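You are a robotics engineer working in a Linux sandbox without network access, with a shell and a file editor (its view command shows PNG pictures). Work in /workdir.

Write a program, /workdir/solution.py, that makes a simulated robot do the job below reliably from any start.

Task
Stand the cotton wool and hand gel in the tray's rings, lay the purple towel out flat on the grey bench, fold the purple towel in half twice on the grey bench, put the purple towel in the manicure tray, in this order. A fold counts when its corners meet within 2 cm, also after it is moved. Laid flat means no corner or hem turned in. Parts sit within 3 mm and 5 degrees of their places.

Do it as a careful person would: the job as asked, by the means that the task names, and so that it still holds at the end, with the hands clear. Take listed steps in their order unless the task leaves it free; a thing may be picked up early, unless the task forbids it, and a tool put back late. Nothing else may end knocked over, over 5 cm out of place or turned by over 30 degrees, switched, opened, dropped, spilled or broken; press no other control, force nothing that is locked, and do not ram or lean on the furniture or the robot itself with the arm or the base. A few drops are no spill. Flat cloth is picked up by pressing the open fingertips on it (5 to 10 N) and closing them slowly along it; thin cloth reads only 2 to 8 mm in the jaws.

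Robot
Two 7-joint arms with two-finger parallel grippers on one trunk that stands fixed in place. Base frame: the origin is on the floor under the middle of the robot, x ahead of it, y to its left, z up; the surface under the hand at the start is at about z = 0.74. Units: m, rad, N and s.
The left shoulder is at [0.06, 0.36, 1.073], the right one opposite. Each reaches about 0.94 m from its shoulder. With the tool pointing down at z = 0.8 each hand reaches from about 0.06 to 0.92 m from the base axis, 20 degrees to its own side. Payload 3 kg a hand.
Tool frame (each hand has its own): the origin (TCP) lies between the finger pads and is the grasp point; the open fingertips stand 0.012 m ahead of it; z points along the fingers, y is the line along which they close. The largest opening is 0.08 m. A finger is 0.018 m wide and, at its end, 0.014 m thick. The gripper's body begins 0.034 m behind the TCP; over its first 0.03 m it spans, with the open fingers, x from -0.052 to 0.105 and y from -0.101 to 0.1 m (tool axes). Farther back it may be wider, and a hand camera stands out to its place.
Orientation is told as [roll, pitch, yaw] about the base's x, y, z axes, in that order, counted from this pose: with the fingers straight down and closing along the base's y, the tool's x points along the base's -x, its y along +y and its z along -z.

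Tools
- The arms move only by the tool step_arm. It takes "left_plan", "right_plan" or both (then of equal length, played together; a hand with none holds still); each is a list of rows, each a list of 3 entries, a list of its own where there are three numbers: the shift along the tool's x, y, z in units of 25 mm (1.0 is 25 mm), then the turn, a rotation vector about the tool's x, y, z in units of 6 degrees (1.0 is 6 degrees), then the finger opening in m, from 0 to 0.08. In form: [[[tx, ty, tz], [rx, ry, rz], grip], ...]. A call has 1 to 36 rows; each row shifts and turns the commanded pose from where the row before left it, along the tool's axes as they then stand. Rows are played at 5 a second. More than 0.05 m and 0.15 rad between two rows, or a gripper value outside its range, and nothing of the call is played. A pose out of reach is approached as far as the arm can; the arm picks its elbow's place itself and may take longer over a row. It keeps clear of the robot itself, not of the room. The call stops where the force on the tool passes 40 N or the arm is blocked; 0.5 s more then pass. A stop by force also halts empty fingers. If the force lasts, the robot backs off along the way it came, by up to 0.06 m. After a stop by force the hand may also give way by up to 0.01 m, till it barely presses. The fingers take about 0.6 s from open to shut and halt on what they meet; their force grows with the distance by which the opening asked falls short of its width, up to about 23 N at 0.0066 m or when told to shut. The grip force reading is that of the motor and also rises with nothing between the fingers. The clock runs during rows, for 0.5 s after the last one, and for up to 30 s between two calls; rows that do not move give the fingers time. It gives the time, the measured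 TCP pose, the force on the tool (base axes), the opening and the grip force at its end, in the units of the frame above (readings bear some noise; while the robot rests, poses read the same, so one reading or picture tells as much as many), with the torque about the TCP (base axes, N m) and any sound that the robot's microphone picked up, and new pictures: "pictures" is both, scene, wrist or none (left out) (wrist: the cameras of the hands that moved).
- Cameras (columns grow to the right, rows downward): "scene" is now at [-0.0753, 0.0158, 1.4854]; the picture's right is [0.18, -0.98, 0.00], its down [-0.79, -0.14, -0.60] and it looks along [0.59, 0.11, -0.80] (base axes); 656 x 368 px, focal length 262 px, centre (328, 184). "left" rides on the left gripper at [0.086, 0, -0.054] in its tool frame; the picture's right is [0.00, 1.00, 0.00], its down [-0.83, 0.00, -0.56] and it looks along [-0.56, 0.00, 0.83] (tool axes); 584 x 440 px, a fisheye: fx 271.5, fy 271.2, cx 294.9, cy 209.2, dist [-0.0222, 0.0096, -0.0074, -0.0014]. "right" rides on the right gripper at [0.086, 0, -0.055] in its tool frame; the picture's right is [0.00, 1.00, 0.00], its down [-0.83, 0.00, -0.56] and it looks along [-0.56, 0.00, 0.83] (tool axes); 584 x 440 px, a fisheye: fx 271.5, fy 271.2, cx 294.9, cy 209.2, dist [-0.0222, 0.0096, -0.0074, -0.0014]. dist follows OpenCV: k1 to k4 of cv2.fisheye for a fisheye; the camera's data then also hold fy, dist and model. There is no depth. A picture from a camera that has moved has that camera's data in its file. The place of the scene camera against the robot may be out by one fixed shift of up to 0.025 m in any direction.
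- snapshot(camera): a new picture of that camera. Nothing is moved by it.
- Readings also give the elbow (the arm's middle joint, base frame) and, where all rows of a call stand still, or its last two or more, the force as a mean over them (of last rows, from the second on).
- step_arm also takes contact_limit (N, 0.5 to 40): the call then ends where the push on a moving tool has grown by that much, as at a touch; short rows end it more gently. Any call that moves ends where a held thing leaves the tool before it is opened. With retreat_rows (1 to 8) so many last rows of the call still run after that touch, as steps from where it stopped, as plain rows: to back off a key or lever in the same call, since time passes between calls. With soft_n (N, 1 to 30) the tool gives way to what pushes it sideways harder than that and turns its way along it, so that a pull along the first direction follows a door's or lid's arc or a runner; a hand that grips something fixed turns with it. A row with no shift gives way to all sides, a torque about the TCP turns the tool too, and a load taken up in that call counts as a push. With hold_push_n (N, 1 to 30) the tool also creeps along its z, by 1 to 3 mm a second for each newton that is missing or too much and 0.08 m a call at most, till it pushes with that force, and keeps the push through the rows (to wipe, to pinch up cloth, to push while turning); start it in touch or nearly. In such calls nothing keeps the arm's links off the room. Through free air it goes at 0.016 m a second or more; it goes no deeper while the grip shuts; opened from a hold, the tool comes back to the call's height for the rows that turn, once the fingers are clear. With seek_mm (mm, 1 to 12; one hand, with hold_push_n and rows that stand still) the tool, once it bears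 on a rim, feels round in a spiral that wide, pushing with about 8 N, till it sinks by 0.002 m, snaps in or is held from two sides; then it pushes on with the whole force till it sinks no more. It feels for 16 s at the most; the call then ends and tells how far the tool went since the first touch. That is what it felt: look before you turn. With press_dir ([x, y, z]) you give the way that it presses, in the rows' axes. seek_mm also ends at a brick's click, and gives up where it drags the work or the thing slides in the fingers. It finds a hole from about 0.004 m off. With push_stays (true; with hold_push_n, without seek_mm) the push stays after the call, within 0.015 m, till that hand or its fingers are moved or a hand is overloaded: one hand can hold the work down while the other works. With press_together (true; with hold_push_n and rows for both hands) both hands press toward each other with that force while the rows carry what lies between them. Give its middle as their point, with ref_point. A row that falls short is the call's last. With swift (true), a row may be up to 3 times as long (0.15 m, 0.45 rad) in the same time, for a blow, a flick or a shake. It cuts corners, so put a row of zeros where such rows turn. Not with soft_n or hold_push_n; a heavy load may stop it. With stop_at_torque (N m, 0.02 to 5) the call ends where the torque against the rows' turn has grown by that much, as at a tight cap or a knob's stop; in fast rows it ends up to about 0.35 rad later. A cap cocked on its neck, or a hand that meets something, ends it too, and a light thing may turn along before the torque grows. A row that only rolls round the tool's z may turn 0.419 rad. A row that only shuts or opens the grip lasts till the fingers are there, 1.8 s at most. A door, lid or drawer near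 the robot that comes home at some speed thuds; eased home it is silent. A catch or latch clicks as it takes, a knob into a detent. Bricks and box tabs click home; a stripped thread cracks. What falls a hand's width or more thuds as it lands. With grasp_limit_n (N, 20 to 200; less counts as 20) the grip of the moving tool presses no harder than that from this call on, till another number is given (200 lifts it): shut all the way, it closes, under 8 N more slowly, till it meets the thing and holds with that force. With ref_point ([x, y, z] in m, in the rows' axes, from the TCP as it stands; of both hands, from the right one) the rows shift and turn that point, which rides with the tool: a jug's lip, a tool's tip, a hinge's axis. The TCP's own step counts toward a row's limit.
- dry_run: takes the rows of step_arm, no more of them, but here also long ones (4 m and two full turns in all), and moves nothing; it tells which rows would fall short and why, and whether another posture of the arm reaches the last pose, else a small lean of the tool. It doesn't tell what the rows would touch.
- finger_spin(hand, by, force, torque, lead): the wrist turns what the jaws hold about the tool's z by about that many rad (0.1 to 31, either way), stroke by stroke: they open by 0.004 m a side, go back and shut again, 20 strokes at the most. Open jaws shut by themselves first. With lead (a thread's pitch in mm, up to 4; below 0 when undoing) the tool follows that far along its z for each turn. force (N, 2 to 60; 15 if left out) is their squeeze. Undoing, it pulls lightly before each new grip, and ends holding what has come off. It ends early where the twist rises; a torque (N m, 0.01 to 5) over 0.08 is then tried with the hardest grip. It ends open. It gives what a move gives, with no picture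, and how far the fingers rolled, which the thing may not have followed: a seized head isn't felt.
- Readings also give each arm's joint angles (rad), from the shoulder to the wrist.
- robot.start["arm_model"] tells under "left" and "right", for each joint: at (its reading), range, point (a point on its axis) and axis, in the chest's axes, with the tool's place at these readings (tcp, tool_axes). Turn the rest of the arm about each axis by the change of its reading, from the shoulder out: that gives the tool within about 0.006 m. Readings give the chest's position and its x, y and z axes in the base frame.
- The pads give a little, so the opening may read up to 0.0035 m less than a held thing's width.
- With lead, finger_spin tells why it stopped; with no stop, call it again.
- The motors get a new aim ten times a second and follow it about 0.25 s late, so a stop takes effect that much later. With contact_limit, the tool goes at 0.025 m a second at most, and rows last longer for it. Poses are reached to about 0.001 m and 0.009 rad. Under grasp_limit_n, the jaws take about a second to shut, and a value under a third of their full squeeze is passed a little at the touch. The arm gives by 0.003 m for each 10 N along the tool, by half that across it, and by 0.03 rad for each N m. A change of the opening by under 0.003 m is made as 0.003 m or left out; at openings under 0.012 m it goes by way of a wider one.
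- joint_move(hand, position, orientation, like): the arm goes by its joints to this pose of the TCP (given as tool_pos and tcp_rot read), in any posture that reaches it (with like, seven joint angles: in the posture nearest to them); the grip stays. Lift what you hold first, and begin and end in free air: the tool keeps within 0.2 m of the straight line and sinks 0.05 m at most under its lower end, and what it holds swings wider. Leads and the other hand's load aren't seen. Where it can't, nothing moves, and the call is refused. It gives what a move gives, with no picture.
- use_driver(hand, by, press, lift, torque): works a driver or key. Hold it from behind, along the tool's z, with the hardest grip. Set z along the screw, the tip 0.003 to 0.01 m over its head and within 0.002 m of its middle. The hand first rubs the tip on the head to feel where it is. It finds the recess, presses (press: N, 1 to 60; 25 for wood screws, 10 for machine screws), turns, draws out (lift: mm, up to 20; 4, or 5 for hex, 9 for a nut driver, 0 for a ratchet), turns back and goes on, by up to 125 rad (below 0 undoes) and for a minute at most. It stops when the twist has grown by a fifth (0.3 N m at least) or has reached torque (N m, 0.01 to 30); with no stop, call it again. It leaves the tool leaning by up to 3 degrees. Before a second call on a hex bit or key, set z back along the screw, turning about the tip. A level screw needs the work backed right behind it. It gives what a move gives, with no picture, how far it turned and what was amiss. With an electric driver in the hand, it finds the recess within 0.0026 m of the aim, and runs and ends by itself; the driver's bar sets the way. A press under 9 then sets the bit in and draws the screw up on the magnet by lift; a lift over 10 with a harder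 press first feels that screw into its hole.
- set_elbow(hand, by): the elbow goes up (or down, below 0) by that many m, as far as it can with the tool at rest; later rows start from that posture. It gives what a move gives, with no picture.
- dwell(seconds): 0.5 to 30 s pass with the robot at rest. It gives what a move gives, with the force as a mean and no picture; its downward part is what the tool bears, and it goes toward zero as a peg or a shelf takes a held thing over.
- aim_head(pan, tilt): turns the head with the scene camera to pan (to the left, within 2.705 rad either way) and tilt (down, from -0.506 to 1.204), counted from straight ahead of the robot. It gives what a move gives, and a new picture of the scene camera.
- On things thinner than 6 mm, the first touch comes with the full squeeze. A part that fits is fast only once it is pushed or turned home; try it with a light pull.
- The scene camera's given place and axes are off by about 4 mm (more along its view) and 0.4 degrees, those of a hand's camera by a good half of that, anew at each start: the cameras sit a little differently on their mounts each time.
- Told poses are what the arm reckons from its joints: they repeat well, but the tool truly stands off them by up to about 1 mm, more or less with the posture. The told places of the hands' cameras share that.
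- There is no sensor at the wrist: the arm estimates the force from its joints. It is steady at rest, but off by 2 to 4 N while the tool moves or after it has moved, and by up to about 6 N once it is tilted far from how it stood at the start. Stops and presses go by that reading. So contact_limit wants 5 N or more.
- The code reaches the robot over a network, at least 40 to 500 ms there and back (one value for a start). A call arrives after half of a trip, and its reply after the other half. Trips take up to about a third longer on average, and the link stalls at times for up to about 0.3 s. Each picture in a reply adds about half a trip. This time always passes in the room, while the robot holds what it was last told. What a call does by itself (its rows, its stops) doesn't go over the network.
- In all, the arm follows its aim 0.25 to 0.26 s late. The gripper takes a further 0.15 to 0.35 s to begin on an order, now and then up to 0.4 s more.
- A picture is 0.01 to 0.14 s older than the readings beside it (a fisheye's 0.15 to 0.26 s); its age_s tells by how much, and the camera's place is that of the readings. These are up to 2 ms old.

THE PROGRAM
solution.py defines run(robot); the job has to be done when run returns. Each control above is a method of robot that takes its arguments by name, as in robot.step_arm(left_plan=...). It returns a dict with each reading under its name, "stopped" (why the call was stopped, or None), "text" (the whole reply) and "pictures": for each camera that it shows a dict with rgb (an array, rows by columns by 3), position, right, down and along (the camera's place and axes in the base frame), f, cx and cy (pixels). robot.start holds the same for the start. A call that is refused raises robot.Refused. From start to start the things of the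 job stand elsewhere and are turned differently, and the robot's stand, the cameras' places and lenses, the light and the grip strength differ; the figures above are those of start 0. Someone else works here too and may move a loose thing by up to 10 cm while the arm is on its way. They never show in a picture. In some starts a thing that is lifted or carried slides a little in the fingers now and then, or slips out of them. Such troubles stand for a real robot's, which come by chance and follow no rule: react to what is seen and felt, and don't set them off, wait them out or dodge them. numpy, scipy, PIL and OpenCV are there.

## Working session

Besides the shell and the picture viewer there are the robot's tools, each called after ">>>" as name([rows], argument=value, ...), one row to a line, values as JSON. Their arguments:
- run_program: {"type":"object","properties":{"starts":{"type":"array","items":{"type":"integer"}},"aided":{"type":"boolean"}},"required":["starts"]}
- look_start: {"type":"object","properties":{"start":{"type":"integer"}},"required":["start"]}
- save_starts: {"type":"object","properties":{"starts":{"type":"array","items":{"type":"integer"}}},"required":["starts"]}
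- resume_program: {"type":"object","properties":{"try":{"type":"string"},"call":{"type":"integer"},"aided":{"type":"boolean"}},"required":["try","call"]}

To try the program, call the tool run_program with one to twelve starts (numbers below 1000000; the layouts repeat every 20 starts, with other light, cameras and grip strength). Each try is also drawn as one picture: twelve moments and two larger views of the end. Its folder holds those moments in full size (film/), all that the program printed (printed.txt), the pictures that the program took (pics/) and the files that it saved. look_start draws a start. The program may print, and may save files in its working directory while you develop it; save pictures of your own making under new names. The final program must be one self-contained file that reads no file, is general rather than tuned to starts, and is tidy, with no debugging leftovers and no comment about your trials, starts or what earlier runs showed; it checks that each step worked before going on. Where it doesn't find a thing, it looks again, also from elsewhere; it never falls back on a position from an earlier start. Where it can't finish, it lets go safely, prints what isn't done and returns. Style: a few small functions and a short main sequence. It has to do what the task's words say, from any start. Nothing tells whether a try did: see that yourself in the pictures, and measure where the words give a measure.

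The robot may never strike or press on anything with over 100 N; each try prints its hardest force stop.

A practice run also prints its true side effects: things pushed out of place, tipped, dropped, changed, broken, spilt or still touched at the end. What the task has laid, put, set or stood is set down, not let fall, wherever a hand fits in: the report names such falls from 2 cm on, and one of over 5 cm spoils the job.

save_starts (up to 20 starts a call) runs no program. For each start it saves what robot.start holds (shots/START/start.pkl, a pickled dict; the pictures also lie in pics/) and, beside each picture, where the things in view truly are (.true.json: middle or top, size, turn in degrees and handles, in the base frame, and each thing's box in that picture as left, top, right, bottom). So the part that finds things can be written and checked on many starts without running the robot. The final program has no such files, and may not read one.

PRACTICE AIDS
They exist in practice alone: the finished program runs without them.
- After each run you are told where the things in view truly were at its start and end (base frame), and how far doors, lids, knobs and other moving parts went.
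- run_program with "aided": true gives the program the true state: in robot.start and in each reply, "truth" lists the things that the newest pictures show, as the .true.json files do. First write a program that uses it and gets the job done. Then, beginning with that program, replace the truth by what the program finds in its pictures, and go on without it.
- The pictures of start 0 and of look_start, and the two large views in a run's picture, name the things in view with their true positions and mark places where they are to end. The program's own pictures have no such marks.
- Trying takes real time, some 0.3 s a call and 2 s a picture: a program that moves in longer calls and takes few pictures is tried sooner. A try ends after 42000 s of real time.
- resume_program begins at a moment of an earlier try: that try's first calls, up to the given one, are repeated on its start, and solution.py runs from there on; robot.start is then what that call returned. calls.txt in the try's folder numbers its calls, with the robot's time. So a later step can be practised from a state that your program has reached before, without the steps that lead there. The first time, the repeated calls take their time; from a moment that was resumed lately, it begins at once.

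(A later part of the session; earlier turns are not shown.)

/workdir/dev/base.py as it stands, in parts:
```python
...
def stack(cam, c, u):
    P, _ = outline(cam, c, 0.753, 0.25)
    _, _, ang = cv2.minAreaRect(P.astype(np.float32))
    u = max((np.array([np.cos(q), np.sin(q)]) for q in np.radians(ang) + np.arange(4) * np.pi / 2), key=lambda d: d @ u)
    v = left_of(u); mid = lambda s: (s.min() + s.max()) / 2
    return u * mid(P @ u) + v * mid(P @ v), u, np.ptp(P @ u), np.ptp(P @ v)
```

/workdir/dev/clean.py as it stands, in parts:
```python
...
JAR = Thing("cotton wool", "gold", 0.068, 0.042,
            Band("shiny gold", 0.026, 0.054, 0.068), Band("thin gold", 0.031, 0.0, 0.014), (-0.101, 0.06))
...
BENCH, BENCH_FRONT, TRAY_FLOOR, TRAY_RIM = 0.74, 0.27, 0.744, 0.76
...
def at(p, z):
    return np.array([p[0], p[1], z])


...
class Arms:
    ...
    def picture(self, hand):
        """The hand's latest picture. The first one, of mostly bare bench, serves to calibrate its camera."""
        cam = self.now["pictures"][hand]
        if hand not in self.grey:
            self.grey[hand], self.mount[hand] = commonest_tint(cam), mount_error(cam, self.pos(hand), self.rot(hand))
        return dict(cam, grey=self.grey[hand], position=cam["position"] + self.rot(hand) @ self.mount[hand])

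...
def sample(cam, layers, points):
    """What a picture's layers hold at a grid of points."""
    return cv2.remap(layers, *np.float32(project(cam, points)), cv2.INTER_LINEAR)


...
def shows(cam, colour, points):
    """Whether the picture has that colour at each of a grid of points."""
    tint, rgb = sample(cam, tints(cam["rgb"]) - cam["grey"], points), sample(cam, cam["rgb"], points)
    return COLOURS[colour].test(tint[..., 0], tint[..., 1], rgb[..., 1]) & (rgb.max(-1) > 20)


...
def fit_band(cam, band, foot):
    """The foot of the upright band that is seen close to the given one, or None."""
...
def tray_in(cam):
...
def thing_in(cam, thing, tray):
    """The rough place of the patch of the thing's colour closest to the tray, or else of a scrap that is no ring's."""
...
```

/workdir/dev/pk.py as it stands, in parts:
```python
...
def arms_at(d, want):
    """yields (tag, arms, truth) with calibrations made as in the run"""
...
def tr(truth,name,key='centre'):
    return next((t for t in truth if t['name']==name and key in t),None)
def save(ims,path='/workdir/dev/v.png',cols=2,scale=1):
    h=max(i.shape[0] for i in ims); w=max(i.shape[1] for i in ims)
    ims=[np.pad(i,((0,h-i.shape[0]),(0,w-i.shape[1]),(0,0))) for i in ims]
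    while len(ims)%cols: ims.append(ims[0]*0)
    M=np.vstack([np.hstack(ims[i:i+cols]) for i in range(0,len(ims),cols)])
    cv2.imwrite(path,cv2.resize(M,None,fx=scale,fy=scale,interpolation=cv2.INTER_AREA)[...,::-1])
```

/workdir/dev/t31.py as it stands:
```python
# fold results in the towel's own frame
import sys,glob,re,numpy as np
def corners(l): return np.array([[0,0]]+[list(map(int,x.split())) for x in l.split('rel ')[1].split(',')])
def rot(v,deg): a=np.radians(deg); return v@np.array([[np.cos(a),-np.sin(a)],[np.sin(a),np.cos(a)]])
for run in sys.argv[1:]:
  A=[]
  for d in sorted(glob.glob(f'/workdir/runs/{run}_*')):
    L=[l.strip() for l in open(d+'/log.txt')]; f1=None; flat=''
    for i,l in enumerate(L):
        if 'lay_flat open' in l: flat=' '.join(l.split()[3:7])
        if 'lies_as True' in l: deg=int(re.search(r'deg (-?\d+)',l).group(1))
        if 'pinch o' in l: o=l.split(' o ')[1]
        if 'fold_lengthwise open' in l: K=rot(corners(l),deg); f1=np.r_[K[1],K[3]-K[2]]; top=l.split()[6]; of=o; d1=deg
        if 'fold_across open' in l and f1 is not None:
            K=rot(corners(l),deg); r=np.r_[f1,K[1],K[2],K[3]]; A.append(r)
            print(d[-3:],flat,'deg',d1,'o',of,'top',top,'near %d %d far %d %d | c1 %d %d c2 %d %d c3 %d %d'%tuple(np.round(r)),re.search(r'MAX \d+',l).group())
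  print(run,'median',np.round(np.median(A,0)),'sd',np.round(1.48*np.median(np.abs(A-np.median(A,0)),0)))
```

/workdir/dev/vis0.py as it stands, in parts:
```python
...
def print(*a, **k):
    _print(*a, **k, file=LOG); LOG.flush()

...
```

>>> run_program(starts=[252,253,254,255,256,257,258,259,260,261,262,263], aided=true)

```text
start 252: the program ran to its end; ended at 200 s after 74 calls; force stops 0; side effects: none; picture: runs/031_start252/film.png
truly, at the start (base frame, m): manicure tray middle [0.466, 0.263, 0.75], turned -83.0 degrees; cotton wool jar middle [0.49, 0.48, 0.774], turned -67.0 degrees; hand gel bottle middle [0.403, 0.467, 0.784], turned -74.0 degrees; purple towel middle [0.503, -0.045, 0.762], its own corners [[0.567, -0.014, 0.743], [0.517, 0.06, 0.743], [0.391, 0.034, 0.75], [0.421, -0.201, 0.753]], 31% lying open; grey bench top [0.647, -0.31, 0.74], turned 90.0 degrees; manicure tray top [0.471, 0.22, 0.744], turned 97.0 degrees; yellow powder jar middle [0.611, -0.39, 0.761], turned -90.0 degrees; black powder jar middle [0.546, -0.39, 0.761], turned -90.0 degrees; green lacquer bottle middle [0.676, -0.39, 0.774], turned -90.0 degrees; red lacquer bottle middle [0.741, -0.39, 0.774], turned -90.0 degrees; beige powder jar middle [0.611, -0.455, 0.761], turned -90.0 degrees; purple powder jar middle [0.546, -0.455, 0.761], turned -90.0 degrees; orange lacquer bottle middle [0.676, -0.455, 0.774], turned -90.0 degrees; blue lacquer bottle middle [0.741, -0.455, 0.774], turned -90.0 degrees
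truly, at the end (base frame, m): manicure tray middle [0.466, 0.263, 0.75], turned -83.0 degrees; cotton wool jar middle [0.512, 0.37, 0.778], turned -68.0 degrees; hand gel bottle middle [0.394, 0.355, 0.788], turned -74.0 degrees; purple towel middle [0.47, 0.212, 0.757], its own corners [[0.577, 0.284, 0.758], [0.562, 0.289, 0.764], [0.566, 0.277, 0.747], [0.565, 0.28, 0.753]], 26% lying open; grey bench top [0.647, -0.31, 0.74], turned 90.0 degrees; manicure tray top [0.471, 0.22, 0.744], turned 97.0 degrees; purple powder jar middle [0.546, -0.455, 0.761], turned -90.0 degrees; black powder jar middle [0.546, -0.39, 0.761], turned -90.0 degrees; beige powder jar middle [0.611, -0.455, 0.761], turned -90.0 degrees; stepped side middle [0.639, -0.519, 0.801], turned -90.0 degrees; yellow powder jar middle [0.611, -0.39, 0.761], turned -90.0 degrees; stepped side middle [0.639, -0.571, 0.801], turned -90.0 degrees; slotted block middle [0.639, -0.545, 0.748], turned -90.0 degrees; orange lacquer bottle middle [0.676, -0.455, 0.774], turned -90.0 degrees; silver glitter pot middle [0.551, -0.665, 0.753], turned -90.0 degrees; green lacquer bottle middle [0.676, -0.39, 0.774], turned -90.0 degrees

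start 253: the program ran to its end; ended at 228 s after 88 calls; force stops 0; side effects: none; picture: runs/031_start253/film.png
truly, at the start (base frame, m): manicure tray middle [0.433, 0.147, 0.75], turned -92.0 degrees; cotton wool jar middle [0.545, 0.399, 0.774], turned -103.0 degrees; hand gel bottle middle [0.41, 0.385, 0.784], turned -84.0 degrees; purple towel middle [0.547, -0.261, 0.76], its own corners [[0.598, -0.215, 0.743], [0.527, -0.156, 0.743], [0.436, -0.192, 0.76], [0.516, -0.443, 0.753]], 33% lying open; grey bench top [0.647, -0.41, 0.74], turned 90.0 degrees; manicure tray top [0.432, 0.104, 0.744], turned 88.0 degrees; black powder jar middle [0.546, -0.49, 0.761], turned -90.0 degrees; yellow powder jar middle [0.611, -0.49, 0.761], turned -90.0 degrees; green lacquer bottle middle [0.676, -0.49, 0.774], turned -90.0 degrees; red lacquer bottle middle [0.741, -0.49, 0.774], turned -90.0 degrees; purple powder jar middle [0.546, -0.555, 0.761], turned -90.0 degrees; beige powder jar middle [0.611, -0.555, 0.761], turned -90.0 degrees; orange lacquer bottle middle [0.676, -0.555, 0.774], turned -90.0 degrees; blue lacquer bottle middle [0.741, -0.555, 0.774], turned -90.0 degrees; stepped side middle [0.639, -0.619, 0.801], turned -90.0 degrees; slotted block middle [0.639, -0.645, 0.748], turned -90.0 degrees
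truly, at the end (base frame, m): manicure tray middle [0.433, 0.147, 0.75], turned -92.0 degrees; cotton wool jar middle [0.496, 0.245, 0.778], turned -99.0 degrees; hand gel bottle middle [0.375, 0.249, 0.788], turned -84.0 degrees; purple towel middle [0.436, 0.097, 0.757], its own corners [[0.55, 0.148, 0.765], [0.537, 0.154, 0.767], [0.547, 0.144, 0.747], [0.547, 0.145, 0.758]], 26% lying open; grey bench top [0.647, -0.41, 0.74], turned 90.0 degrees; manicure tray top [0.432, 0.104, 0.744], turned 88.0 degrees; black powder jar middle [0.546, -0.49, 0.761], turned -90.0 degrees; purple powder jar middle [0.546, -0.555, 0.761], turned -90.0 degrees; yellow powder jar middle [0.611, -0.49, 0.761], turned -90.0 degrees; beige powder jar middle [0.611, -0.555, 0.761], turned -90.0 degrees; green lacquer bottle middle [0.676, -0.49, 0.774], turned -90.0 degrees; stepped side middle [0.639, -0.619, 0.801], turned -90.0 degrees; orange lacquer bottle middle [0.676, -0.555, 0.774], turned -90.0 degrees; stepped side middle [0.639, -0.671, 0.801], turned -90.0 degrees; slotted block middle [0.639, -0.645, 0.748], turned -90.0 degrees; red lacquer bottle middle [0.741, -0.49, 0.774], turned -90.0 degrees

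start 254: the program ran to its end; ended at 195 s after 76 calls; force stops 0; side effects: none; picture: runs/031_start254/film.png
truly, at the start (base frame, m): manicure tray middle [0.492, 0.364, 0.75], turned -87.0 degrees; cotton wool jar middle [0.521, 0.597, 0.774], turned -116.0 degrees; hand gel bottle middle [0.422, 0.596, 0.784], turned -74.0 degrees; purple towel middle [0.518, 0.023, 0.762], its own corners [[0.58, 0.05, 0.743], [0.525, 0.125, 0.743], [0.426, 0.116, 0.744], [0.433, -0.142, 0.753]], 35% lying open; grey bench top [0.647, -0.21, 0.74], turned 90.0 degrees; manicure tray top [0.494, 0.321, 0.744], turned 93.0 degrees; green lacquer bottle middle [0.676, -0.29, 0.774], turned -90.0 degrees; yellow powder jar middle [0.611, -0.29, 0.761], turned -90.0 degrees; red lacquer bottle middle [0.741, -0.29, 0.774], turned -90.0 degrees; black powder jar middle [0.546, -0.29, 0.761], turned -90.0 degrees
truly, at the end (base frame, m): manicure tray middle [0.492, 0.364, 0.75], turned -87.0 degrees; cotton wool jar middle [0.545, 0.468, 0.778], turned -116.0 degrees; hand gel bottle middle [0.427, 0.46, 0.788], turned -72.0 degrees; purple towel middle [0.494, 0.314, 0.756], its own corners [[0.591, 0.381, 0.762], [0.583, 0.377, 0.767], [0.607, 0.379, 0.747], [0.605, 0.371, 0.757]], 26% lying open; grey bench top [0.647, -0.21, 0.74], turned 90.0 degrees; manicure tray top [0.494, 0.321, 0.744], turned 93.0 degrees; silver glitter pot middle [0.551, -0.565, 0.753], turned -90.0 degrees; purple powder jar middle [0.546, -0.355, 0.761], turned -90.0 degrees; stepped side middle [0.639, -0.471, 0.801], turned -90.0 degrees; stepped side middle [0.639, -0.419, 0.801], turned -90.0 degrees; beige powder jar middle [0.611, -0.355, 0.761], turned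 -90.0 degrees; slotted block middle [0.639, -0.445, 0.748], turned -90.0 degrees; gold glitter pot middle [0.551, -0.635, 0.753], turned -90.0 degrees; black powder jar middle [0.546, -0.29, 0.761], turned -90.0 degrees; orange lacquer bottle middle [0.676, -0.355, 0.774], turned -90.0 degrees; yellow powder jar middle [0.611, -0.29, 0.761], turned -90.0 degrees

start 255: the program ran to its end; ended at 236 s after 91 calls; force stops 0; side effects: none; picture: runs/031_start255/film.png
truly, at the start (base frame, m): manicure tray middle [0.491, 0.269, 0.75], turned -88.0 degrees; cotton wool jar middle [0.501, 0.473, 0.774], turned -78.0 degrees; hand gel bottle middle [0.404, 0.49, 0.784], turned -73.0 degrees; purple towel middle [0.476, -0.181, 0.761], its own corners [[0.525, -0.136, 0.743], [0.457, -0.076, 0.743], [0.359, -0.113, 0.745], [0.446, -0.361, 0.753]], 34% lying open; grey bench top [0.647, -0.31, 0.74], turned 90.0 degrees; manicure tray top [0.492, 0.225, 0.744], turned 92.0 degrees; black powder jar middle [0.546, -0.39, 0.761], turned -90.0 degrees; yellow powder jar middle [0.611, -0.39, 0.761], turned -90.0 degrees; green lacquer bottle middle [0.676, -0.39, 0.774], turned -90.0 degrees; purple powder jar middle [0.546, -0.455, 0.761], turned -90.0 degrees; beige powder jar middle [0.611, -0.455, 0.761], turned -90.0 degrees; orange lacquer bottle middle [0.676, -0.455, 0.774], turned -90.0 degrees; red lacquer bottle middle [0.741, -0.39, 0.774], turned -90.0 degrees; stepped side middle [0.639, -0.519, 0.801], turned -90.0 degrees; blue lacquer bottle middle [0.741, -0.455, 0.774], turned -90.0 degrees; slotted block middle [0.639, -0.545, 0.748], turned -90.0 degrees
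truly, at the end (base frame, m): manicure tray middle [0.491, 0.268, 0.75], turned -88.0 degrees; cotton wool jar middle [0.547, 0.37, 0.778], turned -79.0 degrees; hand gel bottle middle [0.428, 0.367, 0.788], turned -72.0 degrees; purple towel middle [0.492, 0.218, 0.756], its own corners [[0.6, 0.288, 0.757], [0.596, 0.287, 0.765], [0.59, 0.283, 0.747], [0.591, 0.28, 0.753]], 26% lying open; grey bench top [0.647, -0.31, 0.74], turned 90.0 degrees; manicure tray top [0.492, 0.225, 0.744], turned 92.0 degrees; purple powder jar middle [0.546, -0.455, 0.761], turned -90.0 degrees; black powder jar middle [0.546, -0.39, 0.761], turned -90.0 degrees; beige powder jar middle [0.611, -0.455, 0.761], turned -90.0 degrees; stepped side middle [0.639, -0.519, 0.801], turned -90.0 degrees; yellow powder jar middle [0.611, -0.39, 0.761], turned -90.0 degrees; stepped side middle [0.639, -0.571, 0.801], turned -90.0 degrees; slotted block middle [0.639, -0.545, 0.748], turned -90.0 degrees; orange lacquer bottle middle [0.676, -0.455, 0.774], turned -90.0 degrees; silver glitter pot middle [0.551, -0.665, 0.753], turned -90.0 degrees; green lacquer bottle middle [0.676, -0.39, 0.774], turned -90.0 degrees

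start 256: the program ran to its end; ended at 230 s after 85 calls; force stops 0; side effects: none; picture: runs/031_start256/film.png
truly, at the start (base frame, m): manicure tray middle [0.485, 0.268, 0.75], turned -90.0 degrees; cotton wool jar middle [0.492, 0.481, 0.774], turned -97.0 degrees; hand gel bottle middle [0.402, 0.474, 0.784], turned -60.0 degrees; purple towel middle [0.519, -0.044, 0.761], its own corners [[0.586, -0.026, 0.743], [0.543, 0.051, 0.743], [0.462, 0.066, 0.744], [0.396, -0.163, 0.754]], 31% lying open; grey bench top [0.647, -0.31, 0.74], turned 90.0 degrees; manicure tray top [0.485, 0.224, 0.744], turned 90.0 degrees; green lacquer bottle middle [0.676, -0.39, 0.774], turned -90.0 degrees; yellow powder jar middle [0.611, -0.39, 0.761], turned -90.0 degrees; red lacquer bottle middle [0.741, -0.39, 0.774], turned -90.0 degrees; black powder jar middle [0.546, -0.39, 0.761], turned -90.0 degrees; orange lacquer bottle middle [0.676, -0.455, 0.774], turned -90.0 degrees; beige powder jar middle [0.611, -0.455, 0.761], turned -90.0 degrees; blue lacquer bottle middle [0.741, -0.455, 0.774], turned -90.0 degrees; purple powder jar middle [0.546, -0.455, 0.761], turned -90.0 degrees; stepped side middle [0.639, -0.519, 0.801], turned -90.0 degrees
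truly, at the end (base frame, m): manicure tray middle [0.485, 0.268, 0.75], turned -90.0 degrees; cotton wool jar middle [0.545, 0.367, 0.778], turned -97.0 degrees; hand gel bottle middle [0.426, 0.368, 0.788], turned -64.0 degrees; purple towel middle [0.477, 0.22, 0.756], its own corners [[0.584, 0.292, 0.757], [0.577, 0.29, 0.764], [0.57, 0.285, 0.747], [0.577, 0.282, 0.752]], 26% lying open; grey bench top [0.647, -0.31, 0.74], turned 90.0 degrees; manicure tray top [0.485, 0.224, 0.744], turned 90.0 degrees; purple powder jar middle [0.546, -0.455, 0.761], turned -90.0 degrees; black powder jar middle [0.546, -0.39, 0.761], turned -90.0 degrees; beige powder jar middle [0.611, -0.455, 0.761], turned -90.0 degrees; stepped side middle [0.639, -0.519, 0.801], turned -90.0 degrees; yellow powder jar middle [0.611, -0.39, 0.761], turned -90.0 degrees; stepped side middle [0.639, -0.571, 0.801], turned -90.0 degrees; slotted block middle [0.639, -0.545, 0.748], turned -90.0 degrees; orange lacquer bottle middle [0.676, -0.455, 0.774], turned -90.0 degrees; silver glitter pot middle [0.551, -0.665, 0.753], turned -90.0 degrees; green lacquer bottle middle [0.676, -0.39, 0.774], turned -90.0 degrees

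start 257: the program ran to its end; ended at 147 s after 72 calls; force stops 0; side effects: none; picture: runs/031_start257/film.png
truly, at the start (base frame, m): manicure tray middle [0.476, 0.2, 0.75], turned 90.0 degrees; cotton wool jar middle [0.506, 0.421, 0.774], turned -83.0 degrees; hand gel bottle middle [0.409, 0.426, 0.784], turned -74.0 degrees; purple towel middle [0.472, -0.139, 0.763], its own corners [[0.535, -0.122, 0.743], [0.491, -0.036, 0.743], [0.377, -0.043, 0.744], [0.372, -0.295, 0.753]], 34% lying open; grey bench top [0.647, -0.36, 0.74], turned 90.0 degrees; manicure tray top [0.477, 0.244, 0.744], turned -90.0 degrees; yellow powder jar middle [0.611, -0.44, 0.761], turned -90.0 degrees; green lacquer bottle middle [0.676, -0.44, 0.774], turned -90.0 degrees; black powder jar middle [0.546, -0.44, 0.761], turned -90.0 degrees; red lacquer bottle middle [0.741, -0.44, 0.774], turned -90.0 degrees; beige powder jar middle [0.611, -0.505, 0.761], turned -90.0 degrees; orange lacquer bottle middle [0.676, -0.505, 0.774], turned -90.0 degrees; purple powder jar middle [0.546, -0.505, 0.761], turned -90.0 degrees; blue lacquer bottle middle [0.741, -0.505, 0.774], turned -90.0 degrees; stepped side middle [0.639, -0.569, 0.801], turned -90.0 degrees
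truly, at the end (base frame, m): manicure tray middle [0.476, 0.2, 0.75], turned 90.0 degrees; cotton wool jar middle [0.415, 0.101, 0.778], turned -83.0 degrees; hand gel bottle middle [0.409, 0.426, 0.784], turned -74.0 degrees; purple towel middle [0.472, -0.139, 0.763], its own corners [[0.535, -0.122, 0.743], [0.491, -0.036, 0.743], [0.377, -0.043, 0.744], [0.372, -0.295, 0.753]], 34% lying open; grey bench top [0.647, -0.36, 0.74], turned 90.0 degrees; manicure tray top [0.477, 0.244, 0.744], turned -90.0 degrees; purple powder jar middle [0.546, -0.505, 0.761], turned -90.0 degrees; black powder jar middle [0.546, -0.44, 0.761], turned -90.0 degrees; beige powder jar middle [0.611, -0.505, 0.761], turned -90.0 degrees; yellow powder jar middle [0.611, -0.44, 0.761], turned -90.0 degrees; stepped side middle [0.639, -0.569, 0.801], turned -90.0 degrees; orange lacquer bottle middle [0.676, -0.505, 0.774], turned -90.0 degrees; green lacquer bottle middle [0.676, -0.44, 0.774], turned -90.0 degrees; stepped side middle [0.639, -0.621, 0.801], turned -90.0 degrees; slotted block middle [0.639, -0.595, 0.748], turned -90.0 degrees; silver glitter pot middle [0.551, -0.715, 0.753], turned -90.0 degrees
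Not done: stand the things in their rings; lay out and fold the towel; put the towel in the tray (still out of its ring: cotton wool, hand gel)

start 258: the program ran to its end; ended at 206 s after 76 calls; force stops 0; side effects: none; picture: runs/031_start258/film.png
truly, at the start (base frame, m): manicure tray middle [0.509, 0.267, 0.75], turned -95.0 degrees; cotton wool jar middle [0.51, 0.498, 0.774], turned -68.0 degrees; hand gel bottle middle [0.417, 0.498, 0.784], turned -95.0 degrees; purple towel middle [0.515, -0.133, 0.761], its own corners [[0.563, -0.097, 0.743], [0.503, -0.029, 0.743], [0.405, -0.058, 0.745], [0.472, -0.313, 0.753]], 34% lying open; grey bench top [0.647, -0.31, 0.74], turned 90.0 degrees; manicure tray top [0.505, 0.224, 0.744], turned 85.0 degrees; black powder jar middle [0.546, -0.39, 0.761], turned -90.0 degrees; yellow powder jar middle [0.611, -0.39, 0.761], turned -90.0 degrees; green lacquer bottle middle [0.676, -0.39, 0.774], turned -90.0 degrees; purple powder jar middle [0.546, -0.455, 0.761], turned -90.0 degrees; beige powder jar middle [0.611, -0.455, 0.761], turned -90.0 degrees; red lacquer bottle middle [0.741, -0.39, 0.774], turned -90.0 degrees; orange lacquer bottle middle [0.676, -0.455, 0.774], turned -90.0 degrees; blue lacquer bottle middle [0.741, -0.455, 0.774], turned -90.0 degrees; stepped side middle [0.639, -0.519, 0.801], turned -90.0 degrees; slotted block middle [0.639, -0.545, 0.748], turned -90.0 degrees
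truly, at the end (base frame, m): manicure tray middle [0.509, 0.267, 0.75], turned -95.0 degrees; cotton wool jar middle [0.577, 0.362, 0.778], turned -69.0 degrees; hand gel bottle middle [0.458, 0.373, 0.788], turned -95.0 degrees; purple towel middle [0.5, 0.219, 0.756], its own corners [[0.612, 0.267, 0.758], [0.602, 0.284, 0.764], [0.609, 0.277, 0.747], [0.61, 0.276, 0.754]], 27% lying open; grey bench top [0.647, -0.31, 0.74], turned 90.0 degrees; manicure tray top [0.505, 0.224, 0.744], turned 85.0 degrees; purple powder jar middle [0.546, -0.455, 0.761], turned -90.0 degrees; black powder jar middle [0.546, -0.39, 0.761], turned -90.0 degrees; beige powder jar middle [0.611, -0.455, 0.761], turned -90.0 degrees; stepped side middle [0.639, -0.519, 0.801], turned -90.0 degrees; yellow powder jar middle [0.611, -0.39, 0.761], turned -90.0 degrees; stepped side middle [0.639, -0.571, 0.801], turned -90.0 degrees; slotted block middle [0.639, -0.545, 0.748], turned -90.0 degrees; orange lacquer bottle middle [0.676, -0.455, 0.774], turned -90.0 degrees; silver glitter pot middle [0.551, -0.665, 0.753], turned -90.0 degrees; green lacquer bottle middle [0.676, -0.39, 0.774], turned -90.0 degrees

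start 259: the program ran to its end; ended at 211 s after 74 calls; force stops 0; side effects: none; picture: runs/031_start259/film.png
truly, at the start (base frame, m): manicure tray middle [0.481, 0.247, 0.75], turned -81.0 degrees; cotton wool jar middle [0.516, 0.472, 0.774], turned -99.0 degrees; hand gel bottle middle [0.404, 0.452, 0.784], turned -84.0 degrees; purple towel middle [0.507, -0.15, 0.762], its own corners [[0.567, -0.121, 0.743], [0.514, -0.049, 0.743], [0.406, -0.062, 0.745], [0.43, -0.32, 0.752]], 35% lying open; grey bench top [0.647, -0.31, 0.74], turned 90.0 degrees; manicure tray top [0.487, 0.204, 0.744], turned 99.0 degrees; black powder jar middle [0.546, -0.39, 0.761], turned -90.0 degrees; yellow powder jar middle [0.611, -0.39, 0.761], turned -90.0 degrees; green lacquer bottle middle [0.676, -0.39, 0.774], turned -90.0 degrees; purple powder jar middle [0.546, -0.455, 0.761], turned -90.0 degrees; beige powder jar middle [0.611, -0.455, 0.761], turned -90.0 degrees; red lacquer bottle middle [0.741, -0.39, 0.774], turned -90.0 degrees; orange lacquer bottle middle [0.676, -0.455, 0.774], turned -90.0 degrees; stepped side middle [0.639, -0.519, 0.801], turned -90.0 degrees; blue lacquer bottle middle [0.741, -0.455, 0.774], turned -90.0 degrees; slotted block middle [0.639, -0.545, 0.748], turned -90.0 degrees
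truly, at the end (base frame, m): manicure tray middle [0.481, 0.247, 0.75], turned -81.0 degrees; cotton wool jar middle [0.525, 0.355, 0.778], turned -99.0 degrees; hand gel bottle middle [0.407, 0.337, 0.788], turned -84.0 degrees; purple towel middle [0.485, 0.195, 0.757], its own corners [[0.584, 0.271, 0.758], [0.573, 0.276, 0.766], [0.58, 0.275, 0.747], [0.581, 0.269, 0.753]], 26% lying open; grey bench top [0.647, -0.31, 0.74], turned 90.0 degrees; manicure tray top [0.487, 0.204, 0.744], turned 99.0 degrees; purple powder jar middle [0.546, -0.455, 0.761], turned -90.0 degrees; black powder jar middle [0.546, -0.39, 0.761], turned -90.0 degrees; beige powder jar middle [0.611, -0.455, 0.761], turned -90.0 degrees; stepped side middle [0.639, -0.519, 0.801], turned -90.0 degrees; yellow powder jar middle [0.611, -0.39, 0.761], turned -90.0 degrees; stepped side middle [0.639, -0.571, 0.801], turned -90.0 degrees; slotted block middle [0.639, -0.545, 0.748], turned -90.0 degrees; orange lacquer bottle middle [0.676, -0.455, 0.774], turned -90.0 degrees; silver glitter pot middle [0.551, -0.665, 0.753], turned -90.0 degrees; green lacquer bottle middle [0.676, -0.39, 0.774], turned -90.0 degrees

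start 260: the program ran to its end; ended at 213 s after 84 calls; force stops 0; side effects: none; picture: runs/031_start260/film.png
truly, at the start (base frame, m): manicure tray middle [0.489, 0.246, 0.75], turned -5.0 degrees; cotton wool jar middle [0.528, 0.495, 0.774], turned -118.0 degrees; hand gel bottle middle [0.429, 0.487, 0.784], turned -101.0 degrees; purple towel middle [0.497, -0.038, 0.761], its own corners [[0.565, -0.018, 0.743], [0.523, 0.059, 0.743], [0.428, 0.069, 0.744], [0.375, -0.159, 0.754]], 31% lying open; grey bench top [0.647, -0.31, 0.74], turned 90.0 degrees; manicure tray top [0.532, 0.242, 0.744], turned 175.0 degrees; black powder jar middle [0.546, -0.39, 0.761], turned -90.0 degrees; yellow powder jar middle [0.611, -0.39, 0.761], turned -90.0 degrees; green lacquer bottle middle [0.676, -0.39, 0.774], turned -90.0 degrees; red lacquer bottle middle [0.741, -0.39, 0.774], turned -90.0 degrees; purple powder jar middle [0.546, -0.455, 0.761], turned -90.0 degrees; beige powder jar middle [0.611, -0.455, 0.761], turned -90.0 degrees; orange lacquer bottle middle [0.676, -0.455, 0.774], turned -90.0 degrees; blue lacquer bottle middle [0.741, -0.455, 0.774], turned -90.0 degrees; stepped side middle [0.639, -0.519, 0.801], turned -90.0 degrees
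truly, at the end (base frame, m): manicure tray middle [0.488, 0.247, 0.75], turned -5.0 degrees; cotton wool jar middle [0.393, 0.316, 0.778], turned -117.0 degrees; hand gel bottle middle [0.384, 0.197, 0.788], turned -101.0 degrees; purple towel middle [0.519, 0.234, 0.757], its own corners [[0.575, 0.133, 0.762], [0.578, 0.139, 0.767], [0.575, 0.119, 0.747], [0.578, 0.124, 0.758]], 26% lying open; grey bench top [0.647, -0.31, 0.74], turned 90.0 degrees; manicure tray top [0.532, 0.243, 0.744], turned 175.0 degrees; purple powder jar middle [0.546, -0.455, 0.761], turned -90.0 degrees; black powder jar middle [0.546, -0.39, 0.761], turned -90.0 degrees; beige powder jar middle [0.611, -0.455, 0.761], turned -90.0 degrees; stepped side middle [0.639, -0.519, 0.801], turned -90.0 degrees; yellow powder jar middle [0.611, -0.39, 0.761], turned -90.0 degrees; stepped side middle [0.639, -0.571, 0.801], turned -90.0 degrees; slotted block middle [0.639, -0.545, 0.748], turned -90.0 degrees; orange lacquer bottle middle [0.676, -0.455, 0.774], turned -90.0 degrees; silver glitter pot middle [0.551, -0.665, 0.753], turned -90.0 degrees; green lacquer bottle middle [0.676, -0.39, 0.774], turned -90.0 degrees

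start 261: the program ran to its end; ended at 199 s after 81 calls; force stops 0; side effects: none; picture: runs/031_start261/film.png
truly, at the start (base frame, m): manicure tray middle [0.558, 0.272, 0.75], turned -90.0 degrees; cotton wool jar middle [0.533, 0.51, 0.774], turned -100.0 degrees; hand gel bottle middle [0.43, 0.478, 0.784], turned -105.0 degrees; purple towel middle [0.51, -0.133, 0.76], its own corners [[0.564, -0.098, 0.743], [0.498, -0.03, 0.743], [0.402, -0.053, 0.745], [0.455, -0.313, 0.753]], 35% lying open; grey bench top [0.647, -0.31, 0.74], turned 90.0 degrees; manicure tray top [0.559, 0.228, 0.744], turned 90.0 degrees; yellow powder jar middle [0.611, -0.39, 0.761], turned -90.0 degrees; green lacquer bottle middle [0.676, -0.39, 0.774], turned -90.0 degrees; black powder jar middle [0.546, -0.39, 0.761], turned -90.0 degrees; red lacquer bottle middle [0.741, -0.39, 0.774], turned -90.0 degrees; beige powder jar middle [0.611, -0.455, 0.761], turned -90.0 degrees; orange lacquer bottle middle [0.676, -0.455, 0.774], turned -90.0 degrees; purple powder jar middle [0.546, -0.455, 0.761], turned -90.0 degrees; blue lacquer bottle middle [0.741, -0.455, 0.774], turned -90.0 degrees; stepped side middle [0.639, -0.519, 0.801], turned -90.0 degrees; slotted block middle [0.639, -0.545, 0.748], turned -90.0 degrees
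truly, at the end (base frame, m): manicure tray middle [0.558, 0.272, 0.75], turned -90.0 degrees; cotton wool jar middle [0.617, 0.373, 0.778], turned -99.0 degrees; hand gel bottle middle [0.497, 0.372, 0.788], turned -106.0 degrees; purple towel middle [0.561, 0.228, 0.756], its own corners [[0.666, 0.308, 0.756], [0.658, 0.307, 0.764], [0.652, 0.298, 0.747], [0.654, 0.297, 0.753]], 27% lying open; grey bench top [0.647, -0.31, 0.74], turned 90.0 degrees; manicure tray top [0.559, 0.228, 0.744], turned 90.0 degrees; purple powder jar middle [0.546, -0.455, 0.761], turned -90.0 degrees; black powder jar middle [0.546, -0.39, 0.761], turned -90.0 degrees; beige powder jar middle [0.611, -0.455, 0.761], turned -90.0 degrees; stepped side middle [0.639, -0.519, 0.801], turned -90.0 degrees; yellow powder jar middle [0.611, -0.39, 0.761], turned -90.0 degrees; stepped side middle [0.639, -0.571, 0.801], turned -90.0 degrees; slotted block middle [0.639, -0.545, 0.748], turned -90.0 degrees; orange lacquer bottle middle [0.676, -0.455, 0.774], turned -90.0 degrees; silver glitter pot middle [0.551, -0.665, 0.753], turned -90.0 degrees; green lacquer bottle middle [0.676, -0.39, 0.774], turned -90.0 degrees

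start 262: the program ran to its end; ended at 234 s after 83 calls; force stops 0; side effects: none; picture: runs/031_start262/film.png
truly, at the start (base frame, m): manicure tray middle [0.559, 0.149, 0.75], turned -6.0 degrees; cotton wool jar middle [0.524, 0.377, 0.774], turned -89.0 degrees; hand gel bottle middle [0.403, 0.398, 0.784], turned -96.0 degrees; purple towel middle [0.475, -0.217, 0.762], its own corners [[0.537, -0.193, 0.743], [0.488, -0.112, 0.743], [0.378, -0.127, 0.752], [0.401, -0.388, 0.753]], 33% lying open; grey bench top [0.647, -0.41, 0.74], turned 90.0 degrees; manicure tray top [0.602, 0.144, 0.744], turned 174.0 degrees; yellow powder jar middle [0.611, -0.49, 0.761], turned -90.0 degrees; green lacquer bottle middle [0.676, -0.49, 0.774], turned -90.0 degrees; black powder jar middle [0.546, -0.49, 0.761], turned -90.0 degrees; red lacquer bottle middle [0.741, -0.49, 0.774], turned -90.0 degrees; beige powder jar middle [0.611, -0.555, 0.761], turned -90.0 degrees; orange lacquer bottle middle [0.676, -0.555, 0.774], turned -90.0 degrees; purple powder jar middle [0.546, -0.555, 0.761], turned -90.0 degrees; blue lacquer bottle middle [0.741, -0.555, 0.774], turned -90.0 degrees; stepped side middle [0.639, -0.619, 0.801], turned -90.0 degrees; slotted block middle [0.639, -0.645, 0.748], turned -90.0 degrees
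truly, at the end (base frame, m): manicure tray middle [0.559, 0.149, 0.75], turned -6.0 degrees; cotton wool jar middle [0.465, 0.22, 0.778], turned -89.0 degrees; hand gel bottle middle [0.453, 0.101, 0.788], turned -96.0 degrees; purple towel middle [0.597, 0.144, 0.756], its own corners [[0.646, 0.029, 0.758], [0.649, 0.041, 0.766], [0.651, 0.035, 0.747], [0.652, 0.034, 0.757]], 26% lying open; grey bench top [0.647, -0.41, 0.74], turned 90.0 degrees; manicure tray top [0.602, 0.145, 0.744], turned 174.0 degrees; black powder jar middle [0.546, -0.49, 0.761], turned -90.0 degrees; purple powder jar middle [0.546, -0.555, 0.761], turned -90.0 degrees; yellow powder jar middle [0.611, -0.49, 0.761], turned -90.0 degrees; beige powder jar middle [0.611, -0.555, 0.761], turned -90.0 degrees; green lacquer bottle middle [0.676, -0.49, 0.774], turned -90.0 degrees; stepped side middle [0.639, -0.619, 0.801], turned -90.0 degrees; orange lacquer bottle middle [0.676, -0.555, 0.774], turned -90.0 degrees; stepped side middle [0.639, -0.671, 0.801], turned -90.0 degrees; slotted block middle [0.639, -0.645, 0.748], turned -90.0 degrees; red lacquer bottle middle [0.741, -0.49, 0.774], turned -90.0 degrees

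start 263: the program ran to its end; ended at 186 s after 76 calls; force stops 0; side effects: none; picture: runs/031_start263/film.png
truly, at the start (base frame, m): manicure tray middle [0.504, 0.308, 0.75], turned -96.0 degrees; cotton wool jar middle [0.5, 0.557, 0.774], turned -74.0 degrees; hand gel bottle middle [0.411, 0.505, 0.784], turned -104.0 degrees; purple towel middle [0.499, -0.025, 0.761], its own corners [[0.56, 0.004, 0.743], [0.517, 0.081, 0.743], [0.413, 0.075, 0.745], [0.415, -0.188, 0.753]], 33% lying open; grey bench top [0.647, -0.26, 0.74], turned 90.0 degrees; manicure tray top [0.5, 0.265, 0.744], turned 84.0 degrees; black powder jar middle [0.546, -0.34, 0.761], turned -90.0 degrees; yellow powder jar middle [0.611, -0.34, 0.761], turned -90.0 degrees; green lacquer bottle middle [0.676, -0.34, 0.774], turned -90.0 degrees; purple powder jar middle [0.546, -0.405, 0.761], turned -90.0 degrees; red lacquer bottle middle [0.741, -0.34, 0.774], turned -90.0 degrees; beige powder jar middle [0.611, -0.405, 0.761], turned -90.0 degrees; orange lacquer bottle middle [0.676, -0.405, 0.774], turned -90.0 degrees; blue lacquer bottle middle [0.741, -0.405, 0.774], turned -90.0 degrees; stepped side middle [0.639, -0.469, 0.801], turned -90.0 degrees
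truly, at the end (base frame, m): manicure tray middle [0.504, 0.308, 0.75], turned -96.0 degrees; cotton wool jar middle [0.573, 0.402, 0.778], turned -73.0 degrees; hand gel bottle middle [0.456, 0.413, 0.788], turned -105.0 degrees; purple towel middle [0.497, 0.258, 0.756], its own corners [[0.619, 0.303, 0.756], [0.613, 0.301, 0.765], [0.606, 0.305, 0.747], [0.606, 0.305, 0.753]], 26% lying open; grey bench top [0.647, -0.26, 0.74], turned 90.0 degrees; manicure tray top [0.5, 0.265, 0.744], turned 84.0 degrees; purple powder jar middle [0.546, -0.405, 0.761], turned -90.0 degrees; stepped side middle [0.639, -0.469, 0.801], turned -90.0 degrees; stepped side middle [0.639, -0.521, 0.801], turned -90.0 degrees; beige powder jar middle [0.611, -0.405, 0.761], turned -90.0 degrees; black powder jar middle [0.546, -0.34, 0.761], turned -90.0 degrees; silver glitter pot middle [0.551, -0.615, 0.753], turned -90.0 degrees; slotted block middle [0.639, -0.495, 0.748], turned -90.0 degrees; yellow powder jar middle [0.611, -0.34, 0.761], turned -90.0 degrees; orange lacquer bottle middle [0.676, -0.405, 0.774], turned -90.0 degrees; gold glitter pot middle [0.551, -0.685, 0.753], turned -90.0 degrees
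```

```bash
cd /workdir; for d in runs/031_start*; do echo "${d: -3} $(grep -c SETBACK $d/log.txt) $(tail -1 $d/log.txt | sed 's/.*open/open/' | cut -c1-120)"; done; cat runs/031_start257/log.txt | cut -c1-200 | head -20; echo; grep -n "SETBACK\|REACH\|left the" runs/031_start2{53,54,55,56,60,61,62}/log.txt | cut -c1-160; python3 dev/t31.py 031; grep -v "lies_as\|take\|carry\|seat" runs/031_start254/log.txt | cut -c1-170
```

```text
252 0 open 0.26 top 46 z 18 24 7 13 d01 15 d23 3 d03 12 d12 12 MAX 15 | 577 284 rel -15 5, -11 -7, -12 -4
253 1 open 0.26 top 45 z 25 27 7 18 d01 14 d23 1 d03 4 d12 14 MAX 14 | 550 148 rel -13 6, -3 -4, -3 -3
254 0 open 0.26 top 50 z 22 27 7 17 d01 8 d23 8 d03 17 d12 24 MAX 24 | 591 381 rel -8 -4, 16 -2, 14 -10
255 1 open 0.26 top 47 z 17 25 7 13 d01 4 d23 3 d03 12 d12 7 MAX 12 | 600 288 rel -4 -1, -10 -5, -9 -8
256 1 open 0.26 top 46 z 17 24 7 12 d01 7 d23 7 d03 12 d12 8 MAX 15 | 584 292 rel -7 -2, -14 -7, -7 -10
257 18 open 0.34 top 77 z 3 3 4 13 d01 96 d23 252 d03 237 d12 114 MAX 285 | 535 -122 rel -44 86, -158 79, -163 -173
258 0 open 0.27 top 46 z 18 24 7 14 d01 19 d23 1 d03 9 d12 9 MAX 19 | 612 267 rel -10 17, -3 10, -2 9
259 0 open 0.26 top 47 z 18 26 7 13 d01 12 d23 6 d03 3 d12 7 MAX 12 | 584 271 rel -11 5, -4 4, -3 -2
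260 0 open 0.26 top 49 z 22 27 7 18 d01 6 d23 5 d03 9 d12 20 MAX 20 | 575 133 rel 3 6, 0 -14, 3 -9
261 1 open 0.27 top 48 z 16 24 7 13 d01 8 d23 2 d03 16 d12 10 MAX 17 | 666 308 rel -8 -1, -14 -10, -12 -11
262 0 open 0.26 top 45 z 18 26 7 17 d01 12 d23 1 d03 7 d12 6 MAX 12 | 646 29 rel 3 12, 5 6, 6 5
263 0 open 0.26 top 49 z 16 25 7 13 d01 6 d23 0 d03 13 d12 8 MAX 13 | 619 303 rel -6 -2, -13 2, -13 2
  4 take SETBACK the cotton wool has been moved
6 16s let_go cot(548 382 774 t0) han(409 426 784 t0) man(476 200 750 t0)
12 34s take o 51.4 yaw 0
21 45s carry n 9 slid 1
23 49s seat at 0 0 2
  25 lying_in SETBACK the cotton wool is to be found neither standing nor lying
26 56s let_go cot(415 101 778 t0) han(409 426 784 t0) man(476 200 750 t0)
  28 lying_in SETBACK the cotton wool is to be found neither standing nor lying
29 61s let_go cot(415 101 778 t0) han(409 426 784 t0) man(476 200 750 t0)
  31 lying_in SETBACK the cotton wool is to be found neither standing nor lying
32 67s let_go cot(415 101 778 t0) han(409 426 784 t0) man(476 200 750 t0)
  34 lying_in SETBACK the cotton wool is to be found neither standing nor lying
35 73s let_go cot(415 101 778 t0) han(409 426 784 t0) man(476 200 750 t0)
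  37 lying_in SETBACK the cotton wool is to be found neither standing nor lying
38 79s let_go cot(415 101 778 t0) han(409 426 784 t0) man(476 200 750 t0)
  40 lying_in SETBACK the cotton wool is to be found neither standing nor lying
41 85s let_go cot(415 101 778 t0) han(409 426 784 t0) man(476 200 750 t0)
  43 lying_in SETBACK the cotton wool is to be found neither standing nor lying
44 91s let_go cot(415 101 778 t0) han(409 426 784 t0) man(476 200 750 t0)
  46 lying_in SETBACK the cotton wool is to be found neither standing nor lying

runs/031_start253/log.txt:2:  7 carry SETBACK the cotton wool slipped
runs/031_start253/log.txt:26:  STOP 80 pinch the held thing left the tool
runs/031_start255/log.txt:1:  4 take SETBACK the cotton wool has been moved
runs/031_start256/log.txt:5:  22 carry SETBACK the hand gel slipped
runs/031_start261/log.txt:1:  4 take SETBACK the cotton wool has been moved
252 open 1.00 top 10 deg 0 o 44 46 top 25 near -10 -4 far 3 -2 | c1 -10 -3 c2 -13 -8 c3 -11 -4 MAX 15
253 open 1.00 top 14 deg -1 o 45 48 top 25 near -9 -1 far 3 -3 | c1 -15 1 c2 -10 -9 c3 -6 -7 MAX 15
254 open 1.00 top 14 deg 0 o 44 46 top 26 near -12 -6 far 10 -9 | c1 -7 -8 c2 5 0 c3 15 -7 MAX 22
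255 open 1.00 top 9 deg -3 o 49 49 top 25 near -15 -2 far 6 -10 | c1 -5 -3 c2 -17 -4 c3 -12 -7 MAX 17
256 open 1.00 top 10 deg 0 o 46 48 top 25 near -13 -5 far 8 -8 | c1 -9 -3 c2 -15 -6 c3 -7 -9 MAX 16
258 open 1.00 top 12 deg -3 o 49 49 top 21 near -16 4 far 0 -4 | c1 -11 11 c2 -2 10 c3 -2 9 MAX 15
259 open 1.00 top 18 deg 0 o 68 85 top 23 near -13 -2 far 5 -9 | c1 -2 2 c2 -6 4 c3 -2 -2 MAX 7
260 open 1.00 top 13 deg -1 o 32 43 top 27 near -19 -2 far -2 -1 | c1 -1 1 c2 5 -1 c3 3 3 MAX 6
261 open 1.00 top 15 deg 2 o 41 41 top 25 near -11 -8 far 4 -7 | c1 -12 -5 c2 -14 -11 c3 -9 -11 MAX 17
262 open 1.00 top 10 deg -3 o 46 49 top 25 near -12 -4 far 5 -4 | c1 -12 1 c2 -10 2 c3 -5 3 MAX 12
263 open 1.00 top 11 deg -5 o 45 45 top 26 near -13 -9 far 7 -4 | c1 -5 -4 c2 -20 1 c3 -13 1 MAX 20
031 median [-13.  -4.   5.  -4.  -9.  -3. -10.  -1.  -6.  -4.] sd [3. 3. 3. 4. 5. 5. 7. 7. 6. 7.]
30 67s stand_things cot(545 468 778 t0) han(427 460 788 t0) man(492 364 750 t0)
31 70s free_lane -4 mounts -5 -12 18 / 27 -6 -9
36 82s pinch o 42 59
40 97s lay_flat open 1.00 top 14 z 5 4 4 12 d01 277 d23 269 d03 435 d12 430 MAX 511 | 323 -142 rel 4 277, 434 271, 435 2
46 111s pinch o 44 46
49 119s fold_lengthwise open 0.52 top 26 z 12 4 3 18 d01 13 d23 13 d03 428 d12 430 MAX 440 | 337 127 rel -12 -6, 418 15, 428 6
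54 131s pinch o 70
57 140s fold_across open 0.27 top 46 z 21 25 3 12 d01 10 d23 12 d03 16 d12 14 MAX 22 | 744 143 rel -7 -8, 5 0, 15 -7
60 149s look_at_stack 536 62 deg 5 size 246 147
64 158s slide_stack open 0.27 top 46 z 20 24 3 12 d01 10 d23 10 d03 16 d12 14 MAX 22 | 893 395 rel -8 -6, 6 -2, 14 -9
66 163s look_at_stack 680 331 deg -1 size 246 147
70 174s pinch o 181
73 186s draw_in open 0.26 top 50 z 22 27 7 17 d01 8 d23 8 d03 17 d12 24 MAX 24 | 591 381 rel -8 -4, 16 -2, 14 -10
75 192s look_at_stack 383 315 deg -1 size 245 145
END 194s cot(545 468 778 t0) han(427 460 788 t0) man(492 364 750 t0) open 0.26 top 50 z 22 27 7 17 d01 8 d23 8 d03 17 d12 24 MAX 24 | 591 381 rel -8 -4, 16 -2, 14 -10
```

```bash
cd /workdir && cat > dev/t43.py <<'E'
import sys
exec(open('/workdir/dev/pk.py').read())
d=sys.argv[1]; want=list(map(int,sys.argv[2].split(','))); ims=[]
for tag,A,truth in arms_at(d,lambda t: int(t.split()[0]) in want):
    cam=A.picture('left'); print(tag, cam['position'], cam['grey'])
    ims.append(cam['rgb'])
    t=tr(truth,'cotton wool jar'); c=np.array(t['centre'])
    if 'survey' in tag:
        tray=tray_in(cam); print(tray, thing_in(cam,JAR,tray), c)
    else:
        for col in ('gold','shiny gold'):
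            im=np.zeros((400,400,3),np.uint8)
            line=np.arange(-.08,.08,.0004); grid=np.stack(np.broadcast_arrays(c[0]+line,c[1]+line[:,None],c[2]+.034),-1)
            im=sample(cam,cam['rgb'],grid); m=shows(cam,col,grid); im[m]=im[m]//2+np.uint8([0,120,0]); ims.append(im)
        print(fit_band(cam,JAR.band,at(c,BENCH)))
save(ims,cols=2)
E
python3 dev/t43.py 031_start257 24,25
```

```text
24 survey [0.49498739 0.28406602 1.1390462 ] [ 0.075 -0.045]
Tray(middle=array([0.47548739, 0.20356602]), way=array([2.4492936e-16, 1.0000000e+00])) [0.42937289 0.13430648] [0.415 0.101 0.778]
25 look_down [0.43008397 0.13465785 0.97725457] [ 0.075 -0.045]
[0.41741272 0.10488869 0.74745121]
```

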